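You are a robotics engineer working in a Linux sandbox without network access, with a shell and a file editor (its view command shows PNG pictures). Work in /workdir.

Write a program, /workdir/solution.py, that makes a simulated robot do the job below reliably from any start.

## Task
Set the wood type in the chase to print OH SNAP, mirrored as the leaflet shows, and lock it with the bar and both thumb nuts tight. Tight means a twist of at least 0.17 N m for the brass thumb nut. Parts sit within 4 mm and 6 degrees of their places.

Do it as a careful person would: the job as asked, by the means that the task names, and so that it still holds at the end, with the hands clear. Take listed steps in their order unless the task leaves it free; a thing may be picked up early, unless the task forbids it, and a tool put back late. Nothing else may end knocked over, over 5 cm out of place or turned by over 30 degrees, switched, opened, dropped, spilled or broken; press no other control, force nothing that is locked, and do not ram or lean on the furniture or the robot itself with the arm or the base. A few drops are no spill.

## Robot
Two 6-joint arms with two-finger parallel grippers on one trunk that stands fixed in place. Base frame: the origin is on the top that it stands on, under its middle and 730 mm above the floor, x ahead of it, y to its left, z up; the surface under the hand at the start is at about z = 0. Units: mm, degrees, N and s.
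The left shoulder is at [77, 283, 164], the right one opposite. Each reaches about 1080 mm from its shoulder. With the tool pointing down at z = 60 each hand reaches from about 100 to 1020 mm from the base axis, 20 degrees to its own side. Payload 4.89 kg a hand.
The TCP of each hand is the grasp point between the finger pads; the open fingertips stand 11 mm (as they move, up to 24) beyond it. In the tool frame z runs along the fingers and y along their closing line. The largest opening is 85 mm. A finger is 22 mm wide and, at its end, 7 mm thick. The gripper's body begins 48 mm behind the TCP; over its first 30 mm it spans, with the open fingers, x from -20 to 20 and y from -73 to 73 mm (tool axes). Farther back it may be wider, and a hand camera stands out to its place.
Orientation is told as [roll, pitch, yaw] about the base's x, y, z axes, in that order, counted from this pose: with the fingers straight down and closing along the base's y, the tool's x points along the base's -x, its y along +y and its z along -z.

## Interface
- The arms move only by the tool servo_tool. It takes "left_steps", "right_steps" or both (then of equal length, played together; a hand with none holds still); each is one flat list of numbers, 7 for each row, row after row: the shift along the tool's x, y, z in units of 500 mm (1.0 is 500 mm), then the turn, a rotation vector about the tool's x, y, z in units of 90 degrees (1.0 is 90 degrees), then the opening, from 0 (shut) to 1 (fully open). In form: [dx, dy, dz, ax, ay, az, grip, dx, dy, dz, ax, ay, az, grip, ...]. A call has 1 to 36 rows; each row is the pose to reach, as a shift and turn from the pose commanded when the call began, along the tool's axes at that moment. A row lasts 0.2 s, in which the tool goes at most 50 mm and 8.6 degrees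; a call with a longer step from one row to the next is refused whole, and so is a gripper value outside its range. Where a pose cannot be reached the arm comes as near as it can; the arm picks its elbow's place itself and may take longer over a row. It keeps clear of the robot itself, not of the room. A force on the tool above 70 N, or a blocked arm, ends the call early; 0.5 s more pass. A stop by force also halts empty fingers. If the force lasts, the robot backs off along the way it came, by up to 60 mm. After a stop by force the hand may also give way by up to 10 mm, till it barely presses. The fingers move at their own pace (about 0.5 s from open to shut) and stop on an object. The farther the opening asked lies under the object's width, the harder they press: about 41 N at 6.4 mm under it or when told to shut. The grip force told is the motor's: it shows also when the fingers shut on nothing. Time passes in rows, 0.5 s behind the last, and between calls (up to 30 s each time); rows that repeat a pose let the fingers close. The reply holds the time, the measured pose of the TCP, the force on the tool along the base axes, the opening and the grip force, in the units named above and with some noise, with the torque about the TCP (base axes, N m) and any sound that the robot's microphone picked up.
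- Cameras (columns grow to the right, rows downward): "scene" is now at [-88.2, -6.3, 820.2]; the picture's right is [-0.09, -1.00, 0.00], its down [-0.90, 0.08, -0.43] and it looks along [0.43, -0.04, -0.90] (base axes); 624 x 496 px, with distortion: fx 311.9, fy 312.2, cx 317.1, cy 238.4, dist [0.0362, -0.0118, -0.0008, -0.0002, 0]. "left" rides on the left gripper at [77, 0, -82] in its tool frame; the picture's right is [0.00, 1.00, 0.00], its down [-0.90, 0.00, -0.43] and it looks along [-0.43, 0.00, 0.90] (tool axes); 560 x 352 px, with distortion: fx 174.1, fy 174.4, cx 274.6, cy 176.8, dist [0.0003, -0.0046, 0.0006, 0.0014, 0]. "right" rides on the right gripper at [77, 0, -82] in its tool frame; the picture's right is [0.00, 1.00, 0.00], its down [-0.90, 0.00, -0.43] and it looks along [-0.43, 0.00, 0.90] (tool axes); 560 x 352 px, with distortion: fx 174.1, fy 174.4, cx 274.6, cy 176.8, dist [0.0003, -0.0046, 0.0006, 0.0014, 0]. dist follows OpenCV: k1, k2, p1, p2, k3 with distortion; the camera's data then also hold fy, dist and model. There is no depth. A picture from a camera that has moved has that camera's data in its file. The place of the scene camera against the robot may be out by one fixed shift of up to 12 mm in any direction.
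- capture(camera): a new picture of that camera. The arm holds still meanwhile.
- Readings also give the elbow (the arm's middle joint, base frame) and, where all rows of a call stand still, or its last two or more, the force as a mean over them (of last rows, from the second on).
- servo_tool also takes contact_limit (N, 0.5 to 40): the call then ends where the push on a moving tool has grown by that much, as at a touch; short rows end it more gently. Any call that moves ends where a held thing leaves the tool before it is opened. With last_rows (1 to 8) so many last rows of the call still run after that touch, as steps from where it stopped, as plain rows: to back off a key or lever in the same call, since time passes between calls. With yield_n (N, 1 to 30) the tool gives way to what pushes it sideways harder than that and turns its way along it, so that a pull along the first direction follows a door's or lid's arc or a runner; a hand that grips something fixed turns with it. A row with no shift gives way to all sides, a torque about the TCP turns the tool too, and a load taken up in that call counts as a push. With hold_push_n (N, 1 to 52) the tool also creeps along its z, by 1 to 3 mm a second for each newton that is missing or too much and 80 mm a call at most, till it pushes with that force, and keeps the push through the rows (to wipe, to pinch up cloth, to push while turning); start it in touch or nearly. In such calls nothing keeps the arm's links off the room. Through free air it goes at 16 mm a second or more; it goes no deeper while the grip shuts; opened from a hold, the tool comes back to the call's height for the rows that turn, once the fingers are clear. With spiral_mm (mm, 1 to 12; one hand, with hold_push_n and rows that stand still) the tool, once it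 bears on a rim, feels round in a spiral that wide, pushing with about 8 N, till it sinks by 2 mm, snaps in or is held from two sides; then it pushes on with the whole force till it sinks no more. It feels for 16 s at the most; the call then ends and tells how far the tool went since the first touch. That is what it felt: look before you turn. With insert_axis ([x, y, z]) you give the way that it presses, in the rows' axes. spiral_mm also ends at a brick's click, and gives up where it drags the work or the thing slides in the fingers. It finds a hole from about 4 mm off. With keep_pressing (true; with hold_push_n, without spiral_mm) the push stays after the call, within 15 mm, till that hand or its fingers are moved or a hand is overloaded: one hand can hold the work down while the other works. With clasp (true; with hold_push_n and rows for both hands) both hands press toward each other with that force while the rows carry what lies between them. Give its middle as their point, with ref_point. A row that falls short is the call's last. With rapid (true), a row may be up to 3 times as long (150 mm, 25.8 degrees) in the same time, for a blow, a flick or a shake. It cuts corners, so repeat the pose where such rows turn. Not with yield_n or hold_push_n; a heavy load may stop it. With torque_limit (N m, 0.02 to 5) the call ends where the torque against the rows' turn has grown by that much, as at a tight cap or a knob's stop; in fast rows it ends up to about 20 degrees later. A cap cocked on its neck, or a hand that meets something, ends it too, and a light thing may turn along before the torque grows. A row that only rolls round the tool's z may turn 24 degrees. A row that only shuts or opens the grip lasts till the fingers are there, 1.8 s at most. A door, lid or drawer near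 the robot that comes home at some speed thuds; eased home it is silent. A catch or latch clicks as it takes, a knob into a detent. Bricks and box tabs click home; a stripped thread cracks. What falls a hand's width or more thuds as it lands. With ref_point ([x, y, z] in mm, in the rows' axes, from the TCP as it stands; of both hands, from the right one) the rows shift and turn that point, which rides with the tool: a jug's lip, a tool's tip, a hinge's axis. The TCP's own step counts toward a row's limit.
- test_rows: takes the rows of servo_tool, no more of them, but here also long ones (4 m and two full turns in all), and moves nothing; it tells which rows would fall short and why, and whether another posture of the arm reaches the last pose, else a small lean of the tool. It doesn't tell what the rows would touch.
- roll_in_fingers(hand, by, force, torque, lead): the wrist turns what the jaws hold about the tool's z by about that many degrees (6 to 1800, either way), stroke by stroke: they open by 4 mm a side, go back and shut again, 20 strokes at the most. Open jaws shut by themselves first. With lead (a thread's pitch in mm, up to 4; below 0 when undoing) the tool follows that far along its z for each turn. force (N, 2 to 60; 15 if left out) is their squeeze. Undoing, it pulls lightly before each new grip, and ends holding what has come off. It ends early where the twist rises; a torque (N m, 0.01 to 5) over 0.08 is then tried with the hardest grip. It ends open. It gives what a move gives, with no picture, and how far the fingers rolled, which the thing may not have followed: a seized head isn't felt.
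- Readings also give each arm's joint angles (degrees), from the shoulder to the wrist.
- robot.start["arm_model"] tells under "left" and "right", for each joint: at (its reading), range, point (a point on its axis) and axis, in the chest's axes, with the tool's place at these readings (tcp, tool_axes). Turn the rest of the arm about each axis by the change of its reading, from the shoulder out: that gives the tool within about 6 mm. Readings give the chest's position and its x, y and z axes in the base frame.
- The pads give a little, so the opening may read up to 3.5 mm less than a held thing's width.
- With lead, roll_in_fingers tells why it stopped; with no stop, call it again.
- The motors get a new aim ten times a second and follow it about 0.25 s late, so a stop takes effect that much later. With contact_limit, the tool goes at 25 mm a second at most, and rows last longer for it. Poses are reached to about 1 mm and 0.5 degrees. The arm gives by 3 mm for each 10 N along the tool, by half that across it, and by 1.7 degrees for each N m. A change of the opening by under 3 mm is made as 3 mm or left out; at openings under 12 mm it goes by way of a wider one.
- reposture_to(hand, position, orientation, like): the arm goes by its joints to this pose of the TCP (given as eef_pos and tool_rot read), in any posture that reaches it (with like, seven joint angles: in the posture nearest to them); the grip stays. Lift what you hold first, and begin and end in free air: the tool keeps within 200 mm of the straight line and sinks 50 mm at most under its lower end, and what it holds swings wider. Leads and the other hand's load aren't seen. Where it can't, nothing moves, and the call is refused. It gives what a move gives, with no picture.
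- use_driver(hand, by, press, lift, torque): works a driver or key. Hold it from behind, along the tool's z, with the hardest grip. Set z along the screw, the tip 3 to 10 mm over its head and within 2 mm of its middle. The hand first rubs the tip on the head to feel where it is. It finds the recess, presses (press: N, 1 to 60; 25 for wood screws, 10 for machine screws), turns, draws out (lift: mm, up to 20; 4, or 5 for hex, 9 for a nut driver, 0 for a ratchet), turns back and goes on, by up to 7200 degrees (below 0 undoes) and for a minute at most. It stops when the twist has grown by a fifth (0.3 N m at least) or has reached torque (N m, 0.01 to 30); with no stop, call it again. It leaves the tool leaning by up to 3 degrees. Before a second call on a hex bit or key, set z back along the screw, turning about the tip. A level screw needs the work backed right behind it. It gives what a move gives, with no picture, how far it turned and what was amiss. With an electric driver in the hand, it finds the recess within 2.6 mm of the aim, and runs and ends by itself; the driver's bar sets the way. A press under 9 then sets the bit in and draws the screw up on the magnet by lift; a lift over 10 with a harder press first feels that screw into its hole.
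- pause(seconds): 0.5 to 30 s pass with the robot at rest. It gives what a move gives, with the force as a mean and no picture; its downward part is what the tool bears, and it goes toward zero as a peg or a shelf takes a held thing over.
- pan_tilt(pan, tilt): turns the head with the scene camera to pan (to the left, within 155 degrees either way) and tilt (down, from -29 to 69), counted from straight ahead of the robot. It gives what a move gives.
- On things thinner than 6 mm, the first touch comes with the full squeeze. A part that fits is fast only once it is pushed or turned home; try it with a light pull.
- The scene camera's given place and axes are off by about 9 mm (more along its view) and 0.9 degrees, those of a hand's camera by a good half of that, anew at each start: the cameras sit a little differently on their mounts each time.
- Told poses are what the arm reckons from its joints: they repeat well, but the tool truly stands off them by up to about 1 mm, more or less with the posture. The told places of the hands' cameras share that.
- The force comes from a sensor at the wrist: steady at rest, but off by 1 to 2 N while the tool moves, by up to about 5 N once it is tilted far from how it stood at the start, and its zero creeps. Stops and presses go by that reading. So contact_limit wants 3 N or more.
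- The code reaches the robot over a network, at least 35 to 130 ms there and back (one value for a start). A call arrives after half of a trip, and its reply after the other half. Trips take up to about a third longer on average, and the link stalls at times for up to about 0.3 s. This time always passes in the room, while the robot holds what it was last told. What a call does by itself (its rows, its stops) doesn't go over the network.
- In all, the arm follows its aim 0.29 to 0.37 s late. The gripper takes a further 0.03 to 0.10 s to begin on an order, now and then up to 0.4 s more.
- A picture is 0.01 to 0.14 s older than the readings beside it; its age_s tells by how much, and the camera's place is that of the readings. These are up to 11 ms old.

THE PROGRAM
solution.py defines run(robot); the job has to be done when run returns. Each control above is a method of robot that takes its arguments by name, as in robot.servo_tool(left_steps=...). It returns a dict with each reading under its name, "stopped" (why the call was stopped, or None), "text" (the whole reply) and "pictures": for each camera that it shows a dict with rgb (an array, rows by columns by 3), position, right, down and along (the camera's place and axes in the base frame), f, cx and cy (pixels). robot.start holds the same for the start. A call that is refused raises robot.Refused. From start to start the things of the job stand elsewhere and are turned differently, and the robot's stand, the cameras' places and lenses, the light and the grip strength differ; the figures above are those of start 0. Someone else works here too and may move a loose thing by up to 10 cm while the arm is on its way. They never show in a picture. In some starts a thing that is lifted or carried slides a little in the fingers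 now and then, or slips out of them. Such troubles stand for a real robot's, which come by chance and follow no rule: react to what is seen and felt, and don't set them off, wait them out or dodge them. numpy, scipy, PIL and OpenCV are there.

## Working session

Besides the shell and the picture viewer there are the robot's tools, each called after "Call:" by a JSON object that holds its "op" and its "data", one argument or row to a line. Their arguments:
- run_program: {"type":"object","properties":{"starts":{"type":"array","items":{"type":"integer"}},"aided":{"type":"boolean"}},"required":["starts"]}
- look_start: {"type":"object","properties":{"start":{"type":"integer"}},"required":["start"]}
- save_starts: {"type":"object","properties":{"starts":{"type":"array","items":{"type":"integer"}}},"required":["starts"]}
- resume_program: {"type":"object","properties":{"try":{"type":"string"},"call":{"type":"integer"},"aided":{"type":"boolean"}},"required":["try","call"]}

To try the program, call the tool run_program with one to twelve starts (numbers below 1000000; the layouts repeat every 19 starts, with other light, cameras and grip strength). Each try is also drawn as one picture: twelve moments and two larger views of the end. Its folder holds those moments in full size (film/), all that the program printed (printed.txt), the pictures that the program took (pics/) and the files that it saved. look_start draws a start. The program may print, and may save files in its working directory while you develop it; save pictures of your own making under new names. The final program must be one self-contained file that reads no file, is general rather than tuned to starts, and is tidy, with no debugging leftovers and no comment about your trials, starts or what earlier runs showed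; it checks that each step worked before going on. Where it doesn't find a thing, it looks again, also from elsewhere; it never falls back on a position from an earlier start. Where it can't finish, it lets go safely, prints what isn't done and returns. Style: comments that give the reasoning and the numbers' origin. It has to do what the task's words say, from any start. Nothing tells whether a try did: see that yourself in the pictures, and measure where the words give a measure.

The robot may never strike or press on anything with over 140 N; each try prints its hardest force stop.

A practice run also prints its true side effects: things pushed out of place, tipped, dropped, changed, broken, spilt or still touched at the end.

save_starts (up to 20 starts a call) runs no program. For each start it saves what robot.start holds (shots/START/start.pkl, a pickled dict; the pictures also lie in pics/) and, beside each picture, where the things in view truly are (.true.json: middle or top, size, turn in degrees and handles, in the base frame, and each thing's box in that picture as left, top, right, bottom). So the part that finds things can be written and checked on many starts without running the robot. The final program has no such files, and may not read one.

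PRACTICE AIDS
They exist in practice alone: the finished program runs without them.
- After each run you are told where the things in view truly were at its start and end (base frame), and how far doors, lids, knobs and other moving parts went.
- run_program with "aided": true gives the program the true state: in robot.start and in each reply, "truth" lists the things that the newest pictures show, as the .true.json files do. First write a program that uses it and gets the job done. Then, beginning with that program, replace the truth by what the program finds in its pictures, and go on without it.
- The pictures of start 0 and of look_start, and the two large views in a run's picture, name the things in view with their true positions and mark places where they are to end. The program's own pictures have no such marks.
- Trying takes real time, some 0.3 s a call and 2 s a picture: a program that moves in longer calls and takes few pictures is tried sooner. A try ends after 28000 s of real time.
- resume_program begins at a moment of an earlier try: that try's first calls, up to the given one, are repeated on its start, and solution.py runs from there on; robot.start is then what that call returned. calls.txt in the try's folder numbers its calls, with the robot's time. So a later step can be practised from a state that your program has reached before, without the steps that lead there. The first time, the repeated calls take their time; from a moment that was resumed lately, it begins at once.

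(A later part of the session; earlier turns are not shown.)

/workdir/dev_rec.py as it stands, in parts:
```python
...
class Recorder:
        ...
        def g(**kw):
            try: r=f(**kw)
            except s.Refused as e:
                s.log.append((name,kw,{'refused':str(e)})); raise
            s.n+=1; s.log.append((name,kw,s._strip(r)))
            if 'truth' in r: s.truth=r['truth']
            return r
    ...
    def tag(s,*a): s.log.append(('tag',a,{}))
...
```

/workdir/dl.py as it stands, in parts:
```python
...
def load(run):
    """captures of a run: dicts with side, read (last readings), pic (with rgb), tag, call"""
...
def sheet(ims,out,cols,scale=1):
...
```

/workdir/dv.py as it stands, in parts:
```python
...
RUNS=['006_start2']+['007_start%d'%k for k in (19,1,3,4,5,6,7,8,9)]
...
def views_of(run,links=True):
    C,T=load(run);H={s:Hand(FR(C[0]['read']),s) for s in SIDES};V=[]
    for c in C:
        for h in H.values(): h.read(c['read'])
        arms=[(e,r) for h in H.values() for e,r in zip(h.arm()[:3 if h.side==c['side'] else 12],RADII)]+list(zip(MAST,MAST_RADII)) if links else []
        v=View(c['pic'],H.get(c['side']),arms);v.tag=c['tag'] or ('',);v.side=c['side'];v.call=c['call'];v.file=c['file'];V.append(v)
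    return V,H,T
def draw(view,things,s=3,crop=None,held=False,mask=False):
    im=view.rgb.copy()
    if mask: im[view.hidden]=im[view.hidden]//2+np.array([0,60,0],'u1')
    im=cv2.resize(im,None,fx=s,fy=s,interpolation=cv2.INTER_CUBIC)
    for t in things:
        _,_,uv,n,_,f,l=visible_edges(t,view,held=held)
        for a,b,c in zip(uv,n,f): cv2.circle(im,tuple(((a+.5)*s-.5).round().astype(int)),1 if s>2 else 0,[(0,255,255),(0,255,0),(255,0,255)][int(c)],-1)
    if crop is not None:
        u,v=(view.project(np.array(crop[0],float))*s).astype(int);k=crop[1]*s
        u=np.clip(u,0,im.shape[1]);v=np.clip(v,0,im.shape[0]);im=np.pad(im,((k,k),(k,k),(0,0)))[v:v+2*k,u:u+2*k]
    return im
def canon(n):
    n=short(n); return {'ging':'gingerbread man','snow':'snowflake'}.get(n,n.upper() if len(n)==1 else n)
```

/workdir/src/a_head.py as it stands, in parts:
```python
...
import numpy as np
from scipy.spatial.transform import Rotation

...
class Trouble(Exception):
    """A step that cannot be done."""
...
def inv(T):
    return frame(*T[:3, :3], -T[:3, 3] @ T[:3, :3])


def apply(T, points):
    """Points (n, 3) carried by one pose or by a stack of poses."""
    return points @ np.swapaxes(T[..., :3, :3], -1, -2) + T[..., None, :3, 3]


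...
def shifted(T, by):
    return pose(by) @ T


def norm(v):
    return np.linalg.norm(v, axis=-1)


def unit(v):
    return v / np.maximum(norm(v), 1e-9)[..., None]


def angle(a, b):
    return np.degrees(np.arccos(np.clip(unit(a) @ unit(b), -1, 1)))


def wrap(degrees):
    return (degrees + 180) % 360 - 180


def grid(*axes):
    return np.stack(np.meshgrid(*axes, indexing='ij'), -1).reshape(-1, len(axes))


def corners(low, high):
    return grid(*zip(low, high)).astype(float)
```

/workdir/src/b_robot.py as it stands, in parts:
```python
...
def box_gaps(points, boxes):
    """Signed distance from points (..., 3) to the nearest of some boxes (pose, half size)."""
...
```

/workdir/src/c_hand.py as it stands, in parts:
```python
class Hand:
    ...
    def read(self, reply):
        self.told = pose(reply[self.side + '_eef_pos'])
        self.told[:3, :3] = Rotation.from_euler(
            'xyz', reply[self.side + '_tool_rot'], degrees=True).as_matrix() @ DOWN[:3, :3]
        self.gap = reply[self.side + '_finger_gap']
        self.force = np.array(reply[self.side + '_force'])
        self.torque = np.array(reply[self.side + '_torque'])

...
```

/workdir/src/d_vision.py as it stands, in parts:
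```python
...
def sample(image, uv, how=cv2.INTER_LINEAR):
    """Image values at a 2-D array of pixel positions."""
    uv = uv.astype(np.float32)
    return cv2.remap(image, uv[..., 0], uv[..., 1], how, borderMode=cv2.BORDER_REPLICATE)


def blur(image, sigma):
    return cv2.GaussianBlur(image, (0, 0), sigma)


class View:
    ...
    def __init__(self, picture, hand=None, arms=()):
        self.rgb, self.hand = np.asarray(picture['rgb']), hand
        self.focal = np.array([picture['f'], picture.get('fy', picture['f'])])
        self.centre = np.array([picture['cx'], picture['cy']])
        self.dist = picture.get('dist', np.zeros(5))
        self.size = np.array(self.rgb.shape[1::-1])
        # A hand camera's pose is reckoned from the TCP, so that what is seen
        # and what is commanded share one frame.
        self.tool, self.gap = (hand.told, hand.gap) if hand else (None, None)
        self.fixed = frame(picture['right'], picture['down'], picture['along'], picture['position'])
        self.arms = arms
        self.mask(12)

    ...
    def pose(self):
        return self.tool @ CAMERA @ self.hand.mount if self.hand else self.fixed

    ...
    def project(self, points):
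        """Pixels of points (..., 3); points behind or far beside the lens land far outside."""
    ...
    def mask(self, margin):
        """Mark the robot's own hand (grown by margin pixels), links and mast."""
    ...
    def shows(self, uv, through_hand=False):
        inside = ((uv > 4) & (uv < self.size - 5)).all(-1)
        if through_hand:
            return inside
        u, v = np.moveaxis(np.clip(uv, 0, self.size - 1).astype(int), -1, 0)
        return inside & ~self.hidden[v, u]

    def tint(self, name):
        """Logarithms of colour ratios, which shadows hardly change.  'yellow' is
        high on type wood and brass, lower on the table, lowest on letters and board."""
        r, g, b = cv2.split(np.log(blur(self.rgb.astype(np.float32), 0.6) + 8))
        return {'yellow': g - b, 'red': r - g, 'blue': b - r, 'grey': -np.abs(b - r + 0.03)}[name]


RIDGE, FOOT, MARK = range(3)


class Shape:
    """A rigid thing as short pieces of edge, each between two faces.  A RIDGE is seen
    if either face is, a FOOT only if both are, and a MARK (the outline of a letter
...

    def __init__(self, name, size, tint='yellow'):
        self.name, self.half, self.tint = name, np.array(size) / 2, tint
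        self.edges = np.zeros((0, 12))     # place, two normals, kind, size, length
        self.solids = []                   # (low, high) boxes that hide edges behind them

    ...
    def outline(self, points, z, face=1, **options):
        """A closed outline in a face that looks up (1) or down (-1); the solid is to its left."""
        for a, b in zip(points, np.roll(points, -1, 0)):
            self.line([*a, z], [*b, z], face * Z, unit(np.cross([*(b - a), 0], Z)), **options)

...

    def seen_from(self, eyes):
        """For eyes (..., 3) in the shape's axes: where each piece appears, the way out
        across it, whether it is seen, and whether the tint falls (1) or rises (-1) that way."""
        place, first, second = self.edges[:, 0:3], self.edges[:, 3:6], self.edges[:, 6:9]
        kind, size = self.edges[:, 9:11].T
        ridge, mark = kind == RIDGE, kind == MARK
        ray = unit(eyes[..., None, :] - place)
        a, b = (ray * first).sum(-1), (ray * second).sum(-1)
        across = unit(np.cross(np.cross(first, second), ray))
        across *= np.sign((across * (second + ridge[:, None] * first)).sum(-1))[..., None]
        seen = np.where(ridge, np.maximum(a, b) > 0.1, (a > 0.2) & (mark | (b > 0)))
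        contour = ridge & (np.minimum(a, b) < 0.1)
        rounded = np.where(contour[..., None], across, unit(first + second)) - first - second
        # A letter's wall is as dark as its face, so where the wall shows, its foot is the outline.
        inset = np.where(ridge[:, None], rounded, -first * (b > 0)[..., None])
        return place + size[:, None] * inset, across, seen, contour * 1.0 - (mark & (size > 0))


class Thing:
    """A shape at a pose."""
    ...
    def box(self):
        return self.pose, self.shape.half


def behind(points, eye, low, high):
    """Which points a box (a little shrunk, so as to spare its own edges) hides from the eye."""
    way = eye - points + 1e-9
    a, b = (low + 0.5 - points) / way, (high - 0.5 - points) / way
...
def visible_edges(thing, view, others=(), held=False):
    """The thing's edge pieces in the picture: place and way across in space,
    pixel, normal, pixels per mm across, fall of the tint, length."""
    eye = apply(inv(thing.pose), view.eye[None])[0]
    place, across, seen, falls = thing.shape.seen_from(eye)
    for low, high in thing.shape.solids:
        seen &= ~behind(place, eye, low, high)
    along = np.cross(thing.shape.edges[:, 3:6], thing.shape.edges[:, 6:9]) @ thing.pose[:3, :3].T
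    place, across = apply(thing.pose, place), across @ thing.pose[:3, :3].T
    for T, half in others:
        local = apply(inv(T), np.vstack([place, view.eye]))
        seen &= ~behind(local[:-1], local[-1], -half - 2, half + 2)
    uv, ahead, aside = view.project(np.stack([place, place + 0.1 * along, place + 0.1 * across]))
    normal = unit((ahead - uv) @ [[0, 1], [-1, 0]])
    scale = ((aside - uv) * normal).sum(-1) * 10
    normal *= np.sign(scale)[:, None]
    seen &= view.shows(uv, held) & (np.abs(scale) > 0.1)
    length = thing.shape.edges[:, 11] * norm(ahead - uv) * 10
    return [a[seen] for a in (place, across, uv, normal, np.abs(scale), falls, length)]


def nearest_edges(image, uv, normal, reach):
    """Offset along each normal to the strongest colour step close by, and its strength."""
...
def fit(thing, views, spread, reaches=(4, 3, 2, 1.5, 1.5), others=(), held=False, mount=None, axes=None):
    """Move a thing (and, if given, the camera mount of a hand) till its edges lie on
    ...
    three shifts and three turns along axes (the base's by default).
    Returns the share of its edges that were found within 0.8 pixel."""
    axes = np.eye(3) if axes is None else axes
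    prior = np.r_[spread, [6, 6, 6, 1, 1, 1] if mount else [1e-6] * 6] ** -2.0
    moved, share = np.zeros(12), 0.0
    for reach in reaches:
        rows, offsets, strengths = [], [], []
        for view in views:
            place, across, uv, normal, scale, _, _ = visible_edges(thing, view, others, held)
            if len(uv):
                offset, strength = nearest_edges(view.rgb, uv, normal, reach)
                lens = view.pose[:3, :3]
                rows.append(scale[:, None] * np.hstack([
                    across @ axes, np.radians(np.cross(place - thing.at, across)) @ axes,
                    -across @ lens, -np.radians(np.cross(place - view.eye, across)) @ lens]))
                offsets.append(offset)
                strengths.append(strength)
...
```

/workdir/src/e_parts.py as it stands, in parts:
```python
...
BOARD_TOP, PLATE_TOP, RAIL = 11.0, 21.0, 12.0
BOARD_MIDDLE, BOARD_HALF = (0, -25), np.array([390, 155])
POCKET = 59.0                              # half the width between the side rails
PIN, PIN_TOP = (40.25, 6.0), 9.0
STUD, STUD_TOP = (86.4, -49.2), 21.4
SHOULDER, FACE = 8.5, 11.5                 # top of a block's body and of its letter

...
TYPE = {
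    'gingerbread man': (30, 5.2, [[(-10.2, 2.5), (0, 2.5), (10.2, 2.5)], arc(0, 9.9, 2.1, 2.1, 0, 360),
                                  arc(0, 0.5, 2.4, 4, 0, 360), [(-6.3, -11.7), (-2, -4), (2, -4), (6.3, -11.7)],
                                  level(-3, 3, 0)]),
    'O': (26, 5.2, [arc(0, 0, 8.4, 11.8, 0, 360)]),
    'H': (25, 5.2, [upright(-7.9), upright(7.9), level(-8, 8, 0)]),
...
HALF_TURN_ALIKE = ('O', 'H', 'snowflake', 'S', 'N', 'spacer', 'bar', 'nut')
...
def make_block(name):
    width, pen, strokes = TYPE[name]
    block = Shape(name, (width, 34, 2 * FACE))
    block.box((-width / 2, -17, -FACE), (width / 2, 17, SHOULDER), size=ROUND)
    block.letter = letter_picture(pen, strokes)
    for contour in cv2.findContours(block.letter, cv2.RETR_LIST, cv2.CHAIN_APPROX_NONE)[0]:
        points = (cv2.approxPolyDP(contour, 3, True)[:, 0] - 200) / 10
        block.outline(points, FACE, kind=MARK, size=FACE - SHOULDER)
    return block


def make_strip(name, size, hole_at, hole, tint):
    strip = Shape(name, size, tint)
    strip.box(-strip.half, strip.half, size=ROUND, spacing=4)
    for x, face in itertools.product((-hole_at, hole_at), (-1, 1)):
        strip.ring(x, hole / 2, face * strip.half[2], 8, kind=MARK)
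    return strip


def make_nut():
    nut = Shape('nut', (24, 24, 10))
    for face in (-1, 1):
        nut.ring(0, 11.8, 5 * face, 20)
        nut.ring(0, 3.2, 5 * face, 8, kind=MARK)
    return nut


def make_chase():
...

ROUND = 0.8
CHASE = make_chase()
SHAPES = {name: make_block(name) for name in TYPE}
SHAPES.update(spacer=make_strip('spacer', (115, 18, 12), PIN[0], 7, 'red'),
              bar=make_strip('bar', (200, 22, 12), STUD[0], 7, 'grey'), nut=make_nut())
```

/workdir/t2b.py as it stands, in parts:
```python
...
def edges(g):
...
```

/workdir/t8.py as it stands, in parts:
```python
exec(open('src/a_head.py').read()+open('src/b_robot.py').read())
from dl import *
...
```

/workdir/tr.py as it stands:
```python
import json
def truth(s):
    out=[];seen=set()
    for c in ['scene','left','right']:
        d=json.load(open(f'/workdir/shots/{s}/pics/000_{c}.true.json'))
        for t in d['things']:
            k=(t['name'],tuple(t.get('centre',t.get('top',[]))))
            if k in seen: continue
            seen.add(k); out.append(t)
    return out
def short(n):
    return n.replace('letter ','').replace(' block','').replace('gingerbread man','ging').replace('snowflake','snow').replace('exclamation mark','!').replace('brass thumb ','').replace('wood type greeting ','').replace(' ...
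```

View /workdir/v/a.png

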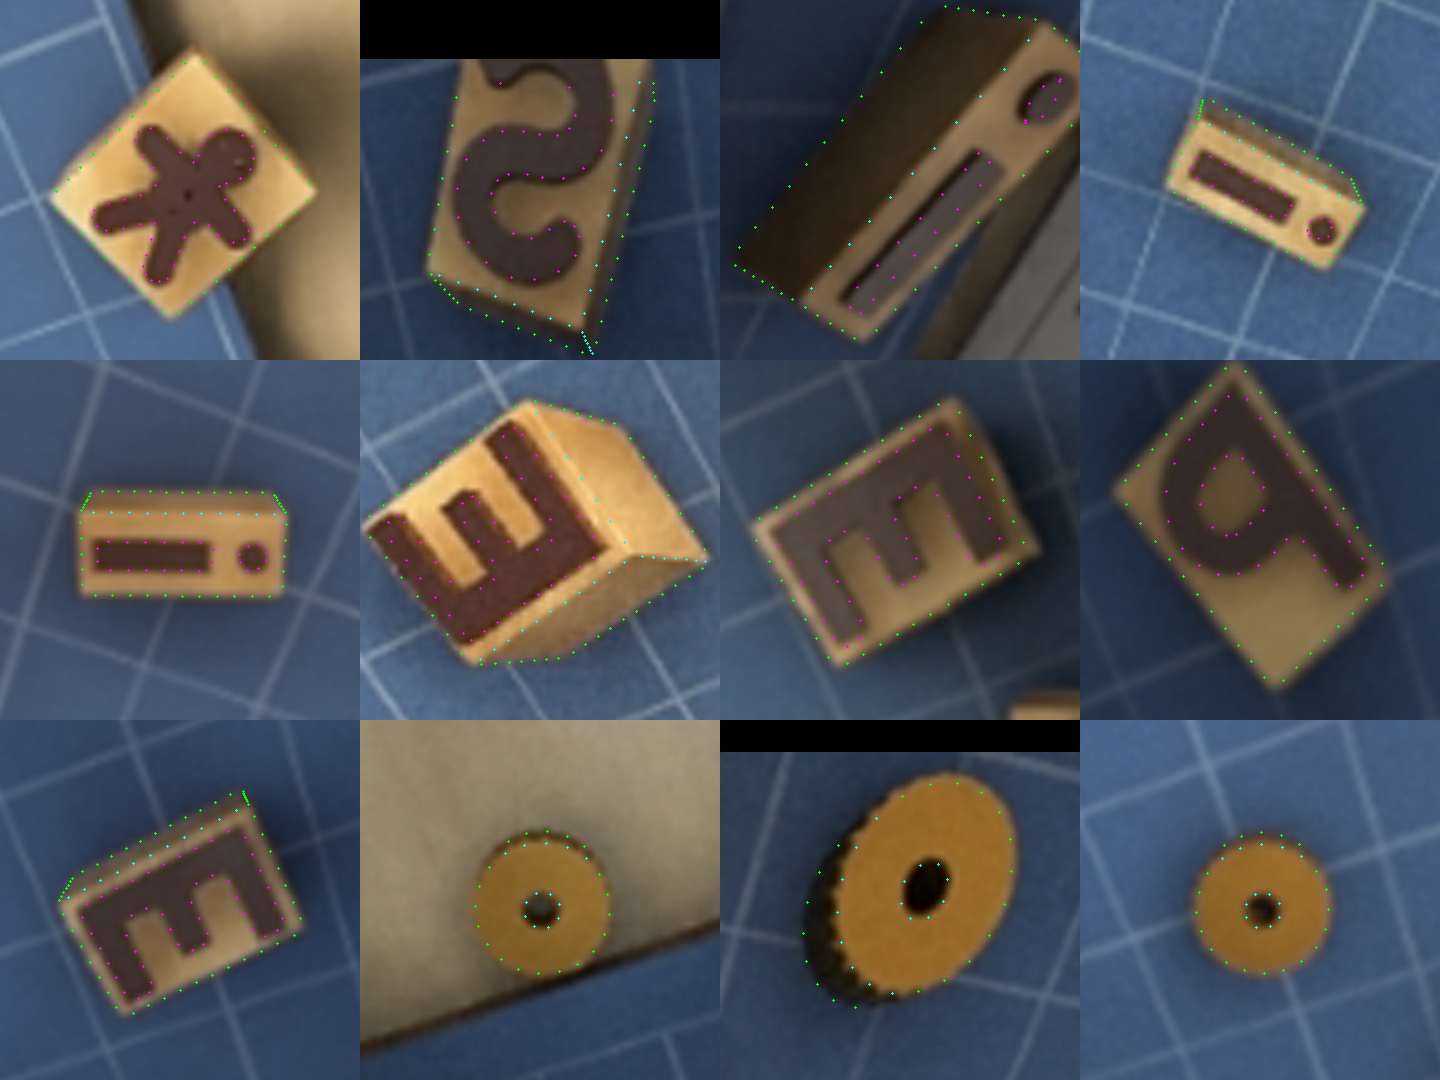

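```bash
cd /workdir; cat > t16.py <<'E'
from dv import *
import dv
cases=pickle.load(open('v/cases.pkl','rb'))
dv.SHOULDER=9.5;dv.ROUND=.001;S=dict(SHAPES);S.update({n:make_block(n) for n in TYPE})
# joint linear estimate: per-view pose + shared shape params
def est(kind):
    N=np.zeros((7,7));b=np.zeros(7);cnt=0;per={}
    for n,P,vs in cases:
        if (n in TYPE)!=(kind=='block') or (kind!='block' and n!=kind) or n=='snowflake': continue
        for v in vs:
            if norm(v.eye-P[:3,3])>(170 if kind=='block' else 200): continue
            t=Thing(S[n],P);fit(t,[v],(2,2,2,.1,.1,2),(2,1.5,1.5,1.5))
            E=t.shape.edges;eye=apply(inv(t.pose),v.eye[None])[0];pl,ac,seen,f=t.shape.seen_from(eye)
            place,across,uv,nn,sc,f,_=visible_edges(t,v)
            if len(uv)<40: continue
            loc=apply(inv(t.pose),place);al=across@t.pose[:3,:3]
            idx=norm(loc[:,None]-pl[None]).argmin(1);e=E[idx];mark=e[:,9]==MARK
            off,st=nearest_edges(v.rgb,uv,nn,1.5)
            out=(al*e[:,6:9]).sum(1)
            box=~mark
            if kind=='block':
                Js=np.column_stack([mark*out, mark*(loc[:,2]<11)*al[:,2], box*(loc[:,2]>9.3)*al[:,2], box*(loc[:,2]<-11.3)*al[:,2],
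                 box*(abs(loc[:,0])>t.shape.half[0]-.1)*np.sign(loc[:,0])*al[:,0], box*(abs(loc[:,1])>16.9)*np.sign(loc[:,1])*al[:,1], mark*(loc[:,2]>11)*al[:,2]])
            else:
                h=t.shape.half
                Js=np.column_stack([mark*out, mark*np.sign(loc[:,0])*al[:,0]*(kind!='nut'), box*(loc[:,2]<-h[2]+1)*al[:,2],box*(kind=='nut')*out,
                 box*(abs(loc[:,0])>h[0]-1)*np.sign(loc[:,0])*al[:,0]*(kind!='nut'), box*(abs(loc[:,1])>h[1]-1)*np.sign(loc[:,1])*al[:,1]*(kind!='nut'), 0*out])
            Jp=np.hstack([al,np.radians(np.cross(loc,al))])
            J=np.hstack([Js,Jp])*sc[:,None];w=np.clip((st-.03)/.1,0,1)/(1+(off/.7)**2)
            Hh=(J.T*w)@J+np.diag([0]*7+[.1,.1,1,20,20,.1]);g=(J.T*w)@off
            K=Hh[:7,7:]@np.linalg.inv(Hh[7:,7:]);N+=Hh[:7,:7]-K@Hh[7:,:7];b+=g[:7]-K@g[7:];cnt+=1
    N+=np.diag([1]*6+[1e6])
    print(kind,cnt,np.linalg.solve(N,b),np.sqrt(np.diag(np.linalg.inv(N))))
print('pen/2, letter foot z, shoulder z, bottom z, halfw, halfd');est('block')
print('hole r, hole x, bottom z, nut r, half len, half w')
for k in ('spacer','bar','nut'): est(k)
E
python t16.py
```

```text
pen/2, letter foot z, shoulder z, bottom z, halfw, halfd
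block 152 [-0.08  1.38  0.24  0.38 -0.02 -0.05  0.  ] [0.02 0.19 0.1  0.16 0.02 0.02 0.  ]
hole r, hole x, bottom z, nut r, half len, half w
spacer 7 [-0.31 -0.25  0.1   0.    0.    0.13  0.  ] [0.12 0.21 0.26 1.   0.21 0.06 0.  ]
bar 21 [-0.09 -0.36  0.26  0.    0.03  0.13  0.  ] [0.06 0.17 0.15 1.   0.16 0.03 0.  ]
nut 0 [0. 0. 0. 0. 0. 0. 0.] [1. 1. 1. 1. 1. 1. 0.]
```

```bash
cd /workdir; python - <<'E'
s=open('src/e_parts.py').read()
s=s.replace("SHOULDER, FACE = 8.5, 11.5 ","SHOULDER, FACE = 10.0, 11.5").replace(", size=ROUND)",")").replace(" size=ROUND,","").replace("ROUND = 0.8\n","")
s=s.replace("PIN, PIN_TOP = (40.25, 6.0)","PIN, PIN_TOP = (40.1, 6.0)").replace("(86.4, -49.2), 21.4","(86.2, -49.1), 21.3").replace("PIN[0], 7,","PIN[0], 6.5,").replace("STUD[0], 7,","STUD[0], 6.8,")
open('src/e_parts.py','w').write(s)
E
cat > t17.py <<'E'
from dv import *
M=pickle.load(open('mounts.pkl','rb'))
ims=[]
for run in [RUNS[0],RUNS[4],RUNS[7]]:
    V,H,T=views_of(run);c=[t for t in T if 'chase' in t['name']][0]['centre']
    for s,h in H.items(): h.mount=M[run,s]
    vs=[v for v in V if v.tag[0] in('cal','survey')]
    xs=np.arange(620,-20,-2.);ys=c[1]+np.arange(520,-520,-2.)
    P=grid(xs,ys,[15.]).reshape(len(xs),len(ys),3)
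    q=np.abs(P[...,:2]-[c[0]-25,c[1]])-[155,390];onb=q.max(-1)
    P[...,2]=np.where(onb<0,16,8)
    C=[];W=[]
    for v in vs:
        v.mask(4);uv=v.project(P);ray=v.eye-P
        w=v.shows(uv)*(ray[...,2]/norm(ray)>0.4)*(norm(ray)<450)
        C.append(sample(np.dstack([v.tint('red'),v.tint('yellow')]),uv));W.append(w)
    C=np.array(C);W=np.array(W);side=np.array([v.side for v in vs])
    tab=(onb>20)&(P[...,0]<c[0]+120)
    for s in H:
        m=side==s;ref=np.median(C[m][W[m]&tab],0);b=np.median(C[m][W[m]&(onb<0)],0);print(run,s,ref,b,np.percentile(C[m][W[m]&tab]-ref,[5,25,75,95],axis=0).T.round(2).tolist());C[m]-=ref
    C[~W]=np.nan
    import warnings;warnings.simplefilter('ignore')
    med=np.nanmedian(C,0)
    ims.append(np.clip(np.nan_to_num(np.dstack([128+200*med[...,0],128+250*med[...,1],128+0*med[...,0]])),0,255).astype('u1'))
    blue=(C.sum(-1)<-0.95);table=norm(C)<0.14
    odd=(W&~blue&~table).sum(0)/np.maximum(W.sum(0),1)
    ims.append(np.dstack([odd*255,odd*255,np.where(W.sum(0)<2,160,odd*255)]).astype('u1'))
sheet(ims,'v/a.png',2,1.5)
E
python t17.py
```

```text
006_start2 left [0.16 0.31] [-0.21 -0.23] [[-0.12, -0.03, 0.01, 0.03], [-0.23, -0.02, 0.02, 0.04]]
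006_start2 right [0.13 0.29] [-0.24 -0.25] [[-0.09, -0.03, 0.01, 0.03], [-0.19, -0.02, 0.01, 0.04]]
007_start4 left [0.19 0.32] [-0.18 -0.23] [[-0.01, -0.01, 0.01, 0.03], [-0.05, -0.02, 0.02, 0.03]]
007_start4 right [0.14 0.28] [-0.24 -0.27] [[-0.03, -0.01, 0.01, 0.02], [-0.08, -0.02, 0.01, 0.03]]
007_start7 left [0.21 0.34] [-0.16 -0.21] [[-0.01, -0.01, 0.01, 0.02], [-0.04, -0.02, 0.02, 0.03]]
007_start7 right [0.1  0.25] [-0.27 -0.3 ] [[-0.01, -0.01, 0.01, 0.02], [-0.04, -0.01, 0.01, 0.03]]
```

View /workdir/v/a.png

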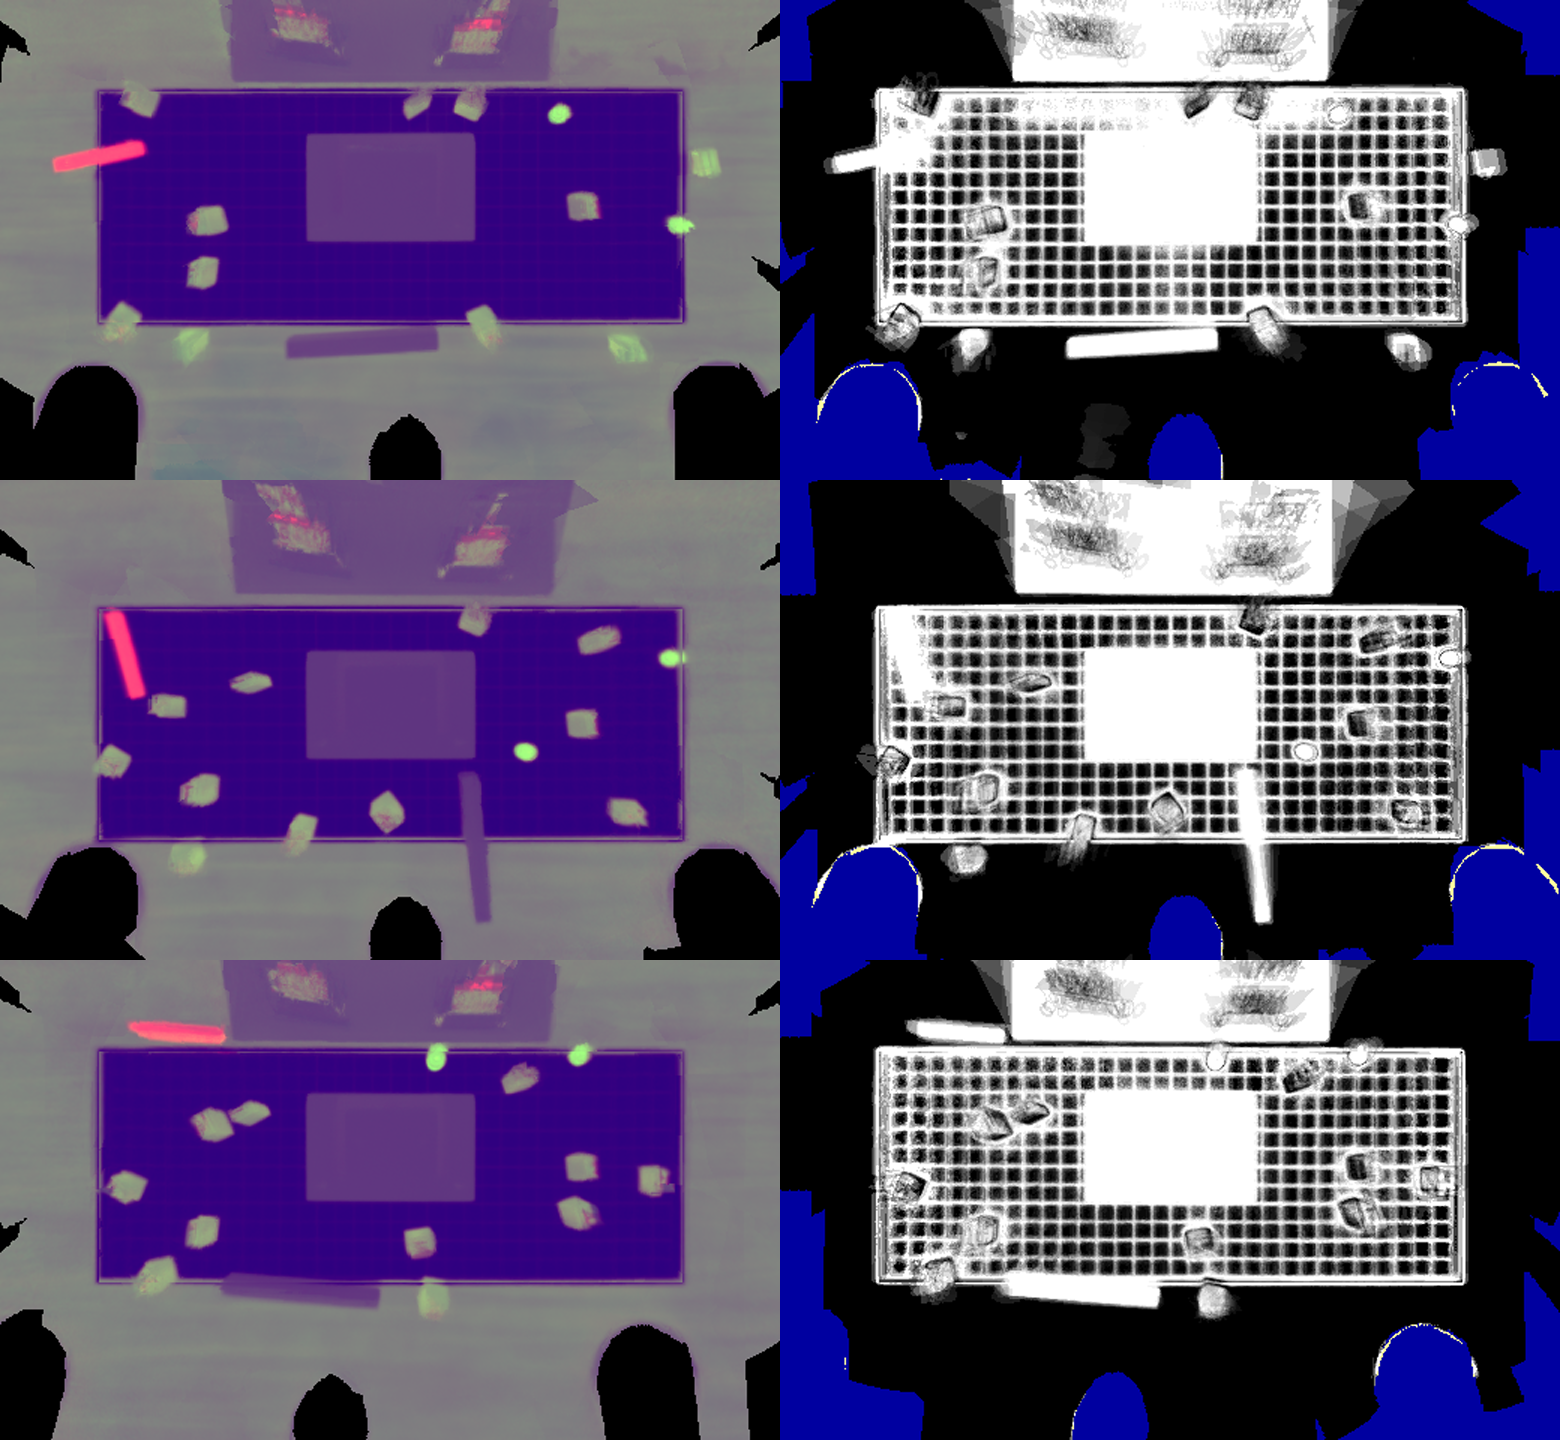

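```bash
cd /workdir; python - <<'E'
s=open('src/d_vision.py').read()
s=s.replace('''        across = unit(np.cross(np.cross(first, second), ray))
        across *= np.sign''','''        across = np.cross(np.cross(first, second), ray)
        length = norm(across) * self.edges[:, 11]
        across = unit(across)
        across *= np.sign''')
s=s.replace("across, seen, contour * 1.0 - (mark & (size > 0))","across, seen, length * (contour * 1.0 - (mark & (size > 0)))")
s=s.replace('''across it, whether it is seen, and whether the tint falls (1) or rises (-1) that way."""''','''across it, whether it is seen, and its apparent length, counted positive where the
        tint falls that way, negative where it rises and nil where it stays."""''')
s=s.replace("place, across, seen, falls = thing","place, across, seen, _ = thing")
s=s.replace("    length = thing.shape.edges[:, 11] * norm(ahead - uv) * 10\n","").replace("np.abs(scale), falls, length)]","np.abs(scale))]")
s=s.replace("pixel, normal, pixels per mm across, fall of the tint, length.","pixel, normal, pixels per mm across.").replace("scale, _, _ = visible_edges","scale = visible_edges")
a=s.index("    def tint(self");b=s.index("RIDGE, FOOT")
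s=s[:a]+'''    def tints(self, uv):
        """log(red / green) and log(green / blue), which shadows hardly change."""
        return -np.diff(np.log(sample(self.smooth, uv) + 4.0), axis=-1)


'''+s[b:]
s=s.replace("        self.focal =","        self.smooth = blur(self.rgb.astype(np.float32), 0.6)\n        self.focal =")
s=s.replace("size, tint='yellow'):\n        self.name, self.half, self.tint = name, np.array(size) / 2, tint","size, tint=YELLOW):\n        self.name, self.half, self.tint = name, np.array(size) / 2, tint")
s=s.replace("RIDGE, FOOT, MARK = range(3)\n",'''RIDGE, FOOT, MARK = range(3)
# What makes each material stand out: type wood and brass are yellower than table,
# board and letters, the spacer is redder, and steel is neither warm nor blue.
YELLOW, RED, GREY = (lambda t: t[..., 1]), (lambda t: t[..., 0]), (lambda t: -np.abs(t.sum(-1) + 0.03))
''')
open('src/d_vision.py','w').write(s)
s=open('src/e_parts.py').read()
s=s.replace("'red')","RED)").replace("'grey')","GREY)")
s=s.replace("CHASE = make_chase()\n",'''def make_board():
    board = Shape('board', (*(2 * BOARD_HALF), 0))
    board.outline(BOARD_HALF * [(-1, -1), (1, -1), (1, 1), (-1, 1.0)], 0, spacing=15)
    return board


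CHASE, BOARD = make_chase(), make_board()
''').replace("BOARD_MIDDLE, BOARD_HALF = (0, -25), np.array([390, 155])","BOARD_HALF = np.array([390, 155])")
s=s.replace("GREY), nut=make_nut())\n","GREY), nut=make_nut())\nSMALL = [SHAPES[name] for name in (*TYPE, 'nut')]\n")
open('src/e_parts.py','w').write(s)
s=open('dv.py').read()
s=s.replace("_,_,uv,n,_,f,l=visible_edges(t,view,held=held)\n        for a,b,c in zip(uv,n,f):","uv=visible_edges(t,view,held=held)[2]\n        for a in uv:").replace("[(0,255,255),(0,255,0),(255,0,255)][int(c)]","(0,255,0)")
open('dv.py','w').write(s)
s=open('src/a_head.py').read()
s=s.replace("from scipy.spatial","from scipy import sparse\nfrom scipy.spatial")
open('src/a_head.py','w').write(s)
E
cat > src/f_find.py <<'E'
# ------------------------------------------------------------- finding things

def contour_score(shapes, poses, views, at, shifts, sharpness):
    """How much of each shape's outline the pictures show, less a third of the whole
    outline, for each of its poses (near at) and each shift; in mm per picture."""
    reach = int(max(norm(s.half) for s in shapes) * 1.3 + norm(shifts).max() + 8)
    n = 2 * reach + 1
    scores = [np.zeros((len(P), len(shifts))) for P in poses]
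    for view in views:
        # Resample at 1 pixel per mm on a plane that faces the camera, so that
        # shifting the shape only shifts its picture.
        along = unit(at - view.eye)
        right = unit(np.cross(along, view.pose[:3, 1]))
        plane = np.array([np.cross(along, right), right])
        uv = view.project(at + (grid(range(n), range(n)) - reach).reshape(n, n, 2) @ plane)
        slope = np.dstack(np.gradient(blur(shapes[0].tint(view.tints(uv)), sharpness)))
        # Type on the bare table makes the weakest step, about 0.03 per mm.
        field = np.dstack([-slope / np.hypot(norm(slope), 0.025)[..., None], np.full((n, n), -1 / 3)])
        field = (field * view.shows(uv)[..., None]).astype(np.float32)
        moved = np.stack([np.roll(field, -step, (0, 1)).ravel()
                          for step in np.rint(shifts @ plane.T).astype(int)], 1)
        for shape, P, score in zip(shapes, poses, scores):
            turns = P[:, :3, :3]
            place, across, seen, fall = shape.seen_from(np.einsum('ni,nij->nj', view.eye - P[:, :3, 3], turns))
            k, e = np.nonzero(seen & (fall != 0))
            ray = np.einsum('nij,nj->ni', turns[k], place[k, e]) + P[k, :3, 3] - view.eye
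            pixel = np.rint(ray @ plane.T * (norm(at - view.eye) / (ray @ along))[:, None]) + reach
            column = 3 * (np.clip(pixel, 0, n - 1).astype(int) @ [n, 1])[:, None] + np.arange(3)
            normal = np.einsum('nij,nj->ni', turns[k], across[k, e]) @ plane.T
            weight = np.column_stack([normal * fall[k, e, None], np.abs(fall[k, e])]).astype(np.float32)
            score += sparse.csr_matrix((weight.ravel(), (np.repeat(k, 3), column.ravel())),
                                       (len(P), 3 * n * n)) @ moved / len(views)
    return scores


def letter_match(thing, views):
    """Correlation of a block's face with its letter, from the views that face it best."""
    face = grid(np.arange(1 - thing.shape.half[0], thing.shape.half[0] - 0.9), np.arange(-16, 16.1), [FACE - 0.5])
    pixels = np.rint(face[:, :2] * 10 + 200).astype(int)
    letter = blur(thing.shape.letter.astype(np.float32), 9)[pixels[:, 1], pixels[:, 0]]
    matches = []
    for view in views:
        uv = view.project(apply(thing.pose, face))
        if angle(view.eye - thing.at, thing.pose[:3, 2]) < 66 and view.shows(uv).mean() > 0.9:
            matches.append(-np.corrcoef(letter, YELLOW(view.tints(uv[None]))[0])[0, 1])
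    return np.mean(sorted(matches)[-2:]) if matches else 0.0


def resting_poses(shape, at, yaws, board, chase):
    """Ways for a shape to rest at a spot: on any face, level or tipped over the board's edge."""
    long = shape.half[0] > 30
    local = apply(inv(board.pose), at[None])[0, :2]
    outside = np.abs(local) - BOARD_HALF
    near = 15 + long * shape.half[0] * np.abs(pose(turn=np.mean(yaws) * Z)[:3, 0] @ board.pose[:3, :2])
    rests = [(0 * Z, 0)] * int(outside.max() > -5) + [(0 * Z, BOARD_TOP)] * int(outside.max() < 5)
    if (np.abs(apply(inv(chase.pose), at[None])[0, :2]) < chase.shape.half[:2] + 5).all():
        rests += [(0 * Z, PLATE_TOP + height) for height in (0, RAIL, 2 * FACE)]
    for k in np.nonzero(np.abs(outside) < near)[0]:
        edge = np.cross(Z, board.pose[:3, k]) * np.sign(local[k])
        rests += [(tilt * edge, 0) for tilt in (range(3, 36, 3) if long else (14, 23, 32))]
    faces = [0 * X, 90 * X]
    if shape.name in TYPE:
        faces += [-90 * X, 90 * Y, -90 * Y, 180 * X]
    turns = np.array([pose(turn=yaw * Z) @ pose(turn=face) for face in faces for yaw in yaws])
    poses = []
    for tilt, ground in rests:
        P = pose(at, tilt) @ turns
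        P[:, 2, 3] = ground + shape.depth(P)
        poses.append(P)
    return np.vstack(poses)


def identify(at, shapes, views, board, chase, yaws=range(0, 360, 10), radius=6):
    """The shape and pose that best explain what the views show at a spot, or None."""
    views = sorted((v for v in views if v.shows(v.project(at))), key=lambda v: norm(v.eye - at))[:6]
    if not views:
        return None
    shifts = grid(*[np.linspace(-radius, radius, 1 + int(radius))] * 2, [0])
    poses = [resting_poses(shape, at, yaws, board, chase) for shape in shapes]
    guesses = []
    for shape, P, score in zip(shapes, poses, contour_score(shapes, poses, views, at, shifts, 1.5)):
        for k in np.argsort(-score.max(1))[:3]:
            guesses.append((score[k].max(), Thing(shape, shifted(P[k], shifts[score[k].argmax()]))))
    things = [thing for _, thing in sorted(guesses, key=lambda guess: -guess[0])[:5]]
    for thing in things:
        thing.share = fit(thing, views, (3, 3, 2, 5, 5, 5), (3, 2, 1.5, 1.5))
        thing.score = contour_score([thing.shape], [thing.pose[None]], views, thing.at, np.zeros((1, 3)), 0.8)[0][0, 0]
    best = max(things, key=lambda thing: thing.score)
    best.match = letter_match(best, views) if best.shape.name in TYPE else 0
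    return best


class Plan:
    """The work area from above at 2 mm per cell, merged from many views."""

    def __init__(self, views, board, chase):
        x, y = np.arange(-500, 501, 2.0), np.arange(-300, 281, 2.0)
        self.local = grid(x, y, [0]).reshape(len(x), len(y), 3)
        self.on_board = (np.abs(self.local[..., :2]) < BOARD_HALF).all(-1)
        self.local[..., 2] = np.where(self.on_board, 5, 5 - BOARD_TOP)     # 5 mm over the ground
        self.cells = apply(board.pose, self.local)
        self.on_chase = (np.abs(apply(inv(chase.pose), self.cells)[..., :2]) < chase.shape.half[:2] + 8).all(-1)
        tints, known = [], []
        for view in views:
            uv, ray = view.project(self.cells), view.eye - self.cells
            tints.append(view.tints(uv))
            known.append(view.shows(uv) & (ray[..., 2] > 0.4 * norm(ray)) & (norm(ray) < 450))
        tints, known = np.array(tints), np.array(known)
        # Each camera has its own colour cast: count tints from the table's.
        table = ~self.on_board & (self.local[..., 1] < BOARD_HALF[1])
        for hand in {view.hand for view in views}:
            own = np.array([view.hand is hand for view in views])
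            tints[own] -= np.median(tints[own][known[own] & table], 0)
        count = known.sum(0)

        def median(values):
            ranked = np.sort(np.where(known, values, np.inf), 0)
            return np.where(count > 0, np.take_along_axis(ranked, (count[None] - 1) // 2, 0)[0], 0)

        warmth = median(tints.sum(-1))
        blue, steel = np.median(warmth[self.on_board]), np.median(warmth[self.on_chase])
        self.red = median(RED(tints)) > 0.3
        self.grey = (count > 0) & (np.abs(warmth - steel) < 0.4 * (steel - blue))
        # The table's own tints scatter by 0.03.
        self.odd = np.where(self.on_board, warmth > (blue + steel) / 2, median(norm(tints)) > 0.08) & (count > 0)


def opened(mask, cells):
    disc = cv2.getStructuringElement(cv2.MORPH_ELLIPSE, (cells, cells))
    return cv2.morphologyEx(mask.astype(np.uint8), cv2.MORPH_OPEN, disc) > 0


def patches(mask):
    """The connected patches of a mask, largest first."""
    n, labels, stats, _ = cv2.connectedComponentsWithStats(mask.astype(np.uint8))
    return [labels == 1 + k for k in np.argsort(-stats[1:, cv2.CC_STAT_AREA])]


def rectangle(points):
    """Middle, length and direction of the long side of the least rectangle round points."""
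    middle, size, turn = cv2.minAreaRect(points[:, :2].astype(np.float32))
    return np.array(middle), max(size), turn + 90 * (size[1] > size[0])


def find_leaflet(plan, board):
    """Boxes round the leaflet, which stands behind the board, and the cells that it covers."""
    behind_board = plan.local[..., 1] > BOARD_HALF[1] + 8
    sheets = patches(opened(plan.grey & behind_board, 5))
    if not sheets or sheets[0].sum() < 2000:
        raise Trouble('the leaflet was not found')
    foot = plan.local[sheets[0]]
    front = np.percentile(foot[:, 1], 0.5)
    left, right = np.percentile(foot[foot[:, 1] < front + 14, 0], (0.5, 99.5))
    # It is 265 high and leans back by 20 degrees.
    box = board.pose @ pose(((left + right) / 2, front, -BOARD_TOP), -20 * X) @ pose((0, 60, 141))
    x, y, _ = np.moveaxis(plan.local, -1, 0)
    flare = 4 + 0.5 * np.maximum(y - front - 40, 0)        # seen aslant, it hides more further back
    return (box, np.array([(right - left) / 2 + 2, 60, 141])), (y > front - 3) & (x > left - flare) & (x < right + flare)


def find_things(views, board, chase):
    """Everything that lies about, and the leaflet's box."""
    plan = Plan(views, board, chase)
    leaflet, done = find_leaflet(plan, board)
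    done |= plan.on_chase
    things = []

    def take(thing):
        things.append(thing)
        top = apply(thing.pose, corners(-thing.shape.half, thing.shape.half))[:, :2]
        for normal, offset in zip(*np.split(ConvexHull(top).equations, [2], 1)):
            pass

    for name, mask in (('spacer', plan.red), ('bar', plan.grey)):
        shape = SHAPES[name]
        for patch in patches(opened(mask & ~done, 5))[:3]:
            middle, length, turn = rectangle(plan.cells[patch])
            if abs(length / shape.half[0] - 2) < 0.5:
                thing = identify(np.r_[middle, 15], [shape], views, board, chase, turn + np.arange(-4, 5, 2), 10)
                if thing:
                    things.append(thing)
                    done |= thing.covers(plan.cells, 6)
                    break
    rest = opened(cv2.medianBlur((plan.odd & ~done).astype(np.uint8), 3), 5)
    while True:
        depth = blur(cv2.distanceTransform((rest & ~done).astype(np.uint8), cv2.DIST_L2, 5), 2)
        if depth.max() < 1.8:
            return things, leaflet, plan
        at = plan.cells[np.unravel_index(depth.argmax(), depth.shape)] + 8 * Z
        thing = identify(at, SMALL, views, board, chase, radius=8)
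        done |= norm(plan.cells - at) < 16
        if thing:
            things.append(thing)
            done |= thing.covers(plan.cells, 6)


E
python - <<'E'
s=open('/workdir/src/f_find.py').read()
a=s.index("    def take(thing):");b=s.index("    for name, mask in (('spacer'")
s=s[:a]+s[b:]
open('/workdir/src/f_find.py','w').write(s)
s=open('/workdir/src/d_vision.py').read()
s=s.replace('''    def seen_from(self, eyes):''','''    def depth(self, poses):
        """How far the shape reaches below its middle."""
        return -apply(poses, self.edges[:, :3])[..., 2].min(-1) + poses[..., 2, 3]

    def seen_from(self, eyes):''')
s=s.replace('''        return self.pose, self.shape.half
''','''        return self.pose, self.shape.half

    def covers(self, cells, margin):
        """Which cells lie under the thing, or within margin of it."""
        return box_gaps(cells * [1, 1, 0] + self.at * Z, [self.box()]) < margin
''')
open('/workdir/src/d_vision.py','w').write(s)
E
cat >> dv.py <<'E'
def setup(run):
    M=pickle.load(open('/workdir/mounts.pkl','rb'))
    V,H,T=views_of(run);c=[t for t in T if 'chase' in t['name']][0]['centre']
    for s,h in H.items(): h.mount=M[run,s]
    for v in V[1:]: v.mask(4)
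    chase=Thing(CHASE,pose((c[0],c[1],21),(0,0,-90)));board=Thing(BOARD,pose((c[0]-25,c[1],11),(0,0,-90)))
    return V,H,T,board,chase
def compare(things,T,c):
    T=[x for x in T if any(w in x['name'] for w in('block','nut','spacer','bar')) and abs(x['centre'][1]-c[1])<500];used=set();out=[]
    for t in things:
        k=min(range(len(T)),key=lambda k:norm(np.array(T[k]['centre'])-t.at));x=T[k];d=np.array(x['centre'])-t.at;n=canon(x['name'])
        tilt=angle(t.pose[:3,2],Z)
        if t.shape.name not in TYPE: tilt=min(tilt,180-tilt)
        yaw=np.degrees(np.arctan2(t.pose[1,0],t.pose[0,0]));dy=wrap(yaw-x['yaw'])
        if n in HALF_TURN_ALIKE: dy=wrap(2*dy)/2
        if n=='nut' or x['tilt']>60: dy=0
        if norm(d)<15: used.add(k)
        ok=norm(d)<2.5 and n==t.shape.name and abs(tilt-x['tilt'])<5 and abs(dy)<6
        out.append((ok,'%s %s->%s at %s d %s tilt %d/%d dyaw %d score %.0f share %.2f match %.2f'%('ok ' if ok else 'BAD',n[:5],t.shape.name[:5],t.at.round(),d.round(1),tilt,x['tilt'],dy,t.score,t.share,t.match)))
    for k,x in enumerate(T):
        if k not in used: out.append((False,'MISSED %s %s'%(x['name'],x['centre'])))
    return out
E
cat > t18.py <<'E'
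from dv import *
from multiprocessing import Pool
def one(run):
    V,H,T,board,chase=setup(run);vs=[v for v in V if v.tag[0] in('cal','survey')];t0=time.time()
    things,leaf,plan=find_things(vs,board,chase);dt=time.time()-t0
    R=compare(things,T,chase.at);L=[x for x in T if 'greeting' in x['name']][0]['centre']
    ft=apply(leaf[0],np.array([[0,-60,-141.]]))[0]
    good=[t for t,r in zip(things,R) if r[0]]
    s='%s %.0fs ok %d leaf %s w %.0f | min match %.2f min share %.2f scores %s\n'%(run,dt,len(good),(ft-[L[0]-97,L[1],0]).round(),leaf[1][0]*2,min(t.match for t in good if t.shape.name in TYPE),min(t.share for t in good),[(t.shape.name[:3],round(t.score)) for t in good if t.shape.name not in TYPE])+''.join('   '+r[1]+'\n' for r in R if not r[0])
    return s,(np.dstack([plan.odd*1+plan.red,plan.odd*1+plan.grey,plan.odd])*120).astype('u1').transpose(1,0,2)[::-1]
with Pool(2) as p: R=p.map(one,RUNS if len(sys.argv)<2 else [RUNS[int(k)] for k in sys.argv[1:]])
print(''.join(r[0] for r in R));sheet([r[1] for r in R],'v/a.png',3)
E
time python t18.py 0 1 2 3
```

```text
multiprocessing.pool.RemoteTraceback: 
"""
Traceback (most recent call last):
  File "/workdir/t18.py", line 9, in one
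    s='%s %.0fs ok %d leaf %s w %.0f | min match %.2f min share %.2f scores %s\n'%(run,dt,len(good),(ft-[L[0]-97,L[1],0]).round(),leaf[1][0]*2,min(t.match for t in good if t.shape.name in TYPE),min(t.share for t in good),[(t.shape.name[:3],round(t.score)) for t in good if t.shape.name not in TYPE])+''.join('   '+r[1]+'\n' for r in R if not r[0])
                                                                                                                                               ~~~^^^^^^^^^^^^^^^^^^^^^^^^^^^^^^^^^^^^^^^^^^^^^^^
ValueError: min() iterable argument is empty
"""

The above exception was the direct cause of the following exception:

Traceback (most recent call last):
  File "/workdir/t18.py", line 11, in <module>
    with Pool(2) as p: R=p.map(one,RUNS if len(sys.argv)<2 else [RUNS[int(k)] for k in sys.argv[1:]])
                         ~~~~~^^^^^^^^^^^^^^^^^^^^^^^^^^^^^^^^^^^^^^^^^^^^^^^^^^^^^^^^^^^^^^^^^^^^^^^
ValueError: min() iterable argument is empty

real	7m24.649s
user	13m33.633s
sys	0m11.112s
```

```bash
cd /workdir; cat > t19.py <<'E'
from dv import *
import cProfile,pstats
V,H,T,board,chase=setup(RUNS[1]);vs=[v for v in V if v.tag[0] in('cal','survey')];t0=time.time()
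plan=Plan(vs,board,chase);print(time.time()-t0)
leaf,done=find_leaflet(plan,board)
sheet([(np.dstack([plan.odd*1+plan.red,plan.odd*1+plan.grey,plan.odd*1+done])*120).astype('u1').transpose(1,0,2)[::-1]],'v/a.png',1,2)
pr=cProfile.Profile();pr.enable()
for x in T[:3]:
    t=identify(np.array(x['centre'])+[3,2,0],SMALL,vs,board,chase,radius=8);print(x['name'],compare([t],T,chase.at)[0])
pr.disable();pstats.Stats(pr).sort_stats('tottime').print_stats(6)
E
python t19.py | cut -c1-200
```

```text
1.2208549976348877
gingerbread man block (False, 'BAD ginge->snowf at [ 257. -368.   21.] d [-0.6 -0.6  1.8] tilt 177/0 dyaw 0 score 77 share 0.56 match 0.00')
letter o block (False, 'BAD O->A at [377. 221.  21.] d [-0.3 -0.3  1.7] tilt 179/0 dyaw 0 score 74 share 0.70 match 0.00')
letter h block (np.False_, 'BAD H->O at [ 382. -438.   12.] d [-0.7  0.8  5.1] tilt 176/24 dyaw 4 score 25 share 0.40 match 0.00')
         613505 function calls (613336 primitive calls) in 3.851 seconds

   Ordered by: internal time
   List reduced from 296 to 6 due to restriction <6>

   ncalls  tottime  percall  cumtime  percall filename:lineno(function)
    10925    0.718    0.000    0.718    0.000 {method 'reduce' of 'numpy.ufunc' objects}
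      666    0.654    0.001    1.596    0.002 /workdir/src/d_vision.py:130(seen_from)
       18    0.577    0.032    3.261    0.181 /workdir/src/f_find.py:3(contour_score)
      216    0.227    0.001    0.227    0.001 {built-in method scipy.sparse._sparsetools.csr_matvecs}
      306    0.202    0.001    0.202    0.001 {built-in method scipy.sparse._sparsetools.csr_sort_indices}
      918    0.124    0.000    0.124    0.000 {built-in method numpy._core._multiarray_umath.c_einsum}
```

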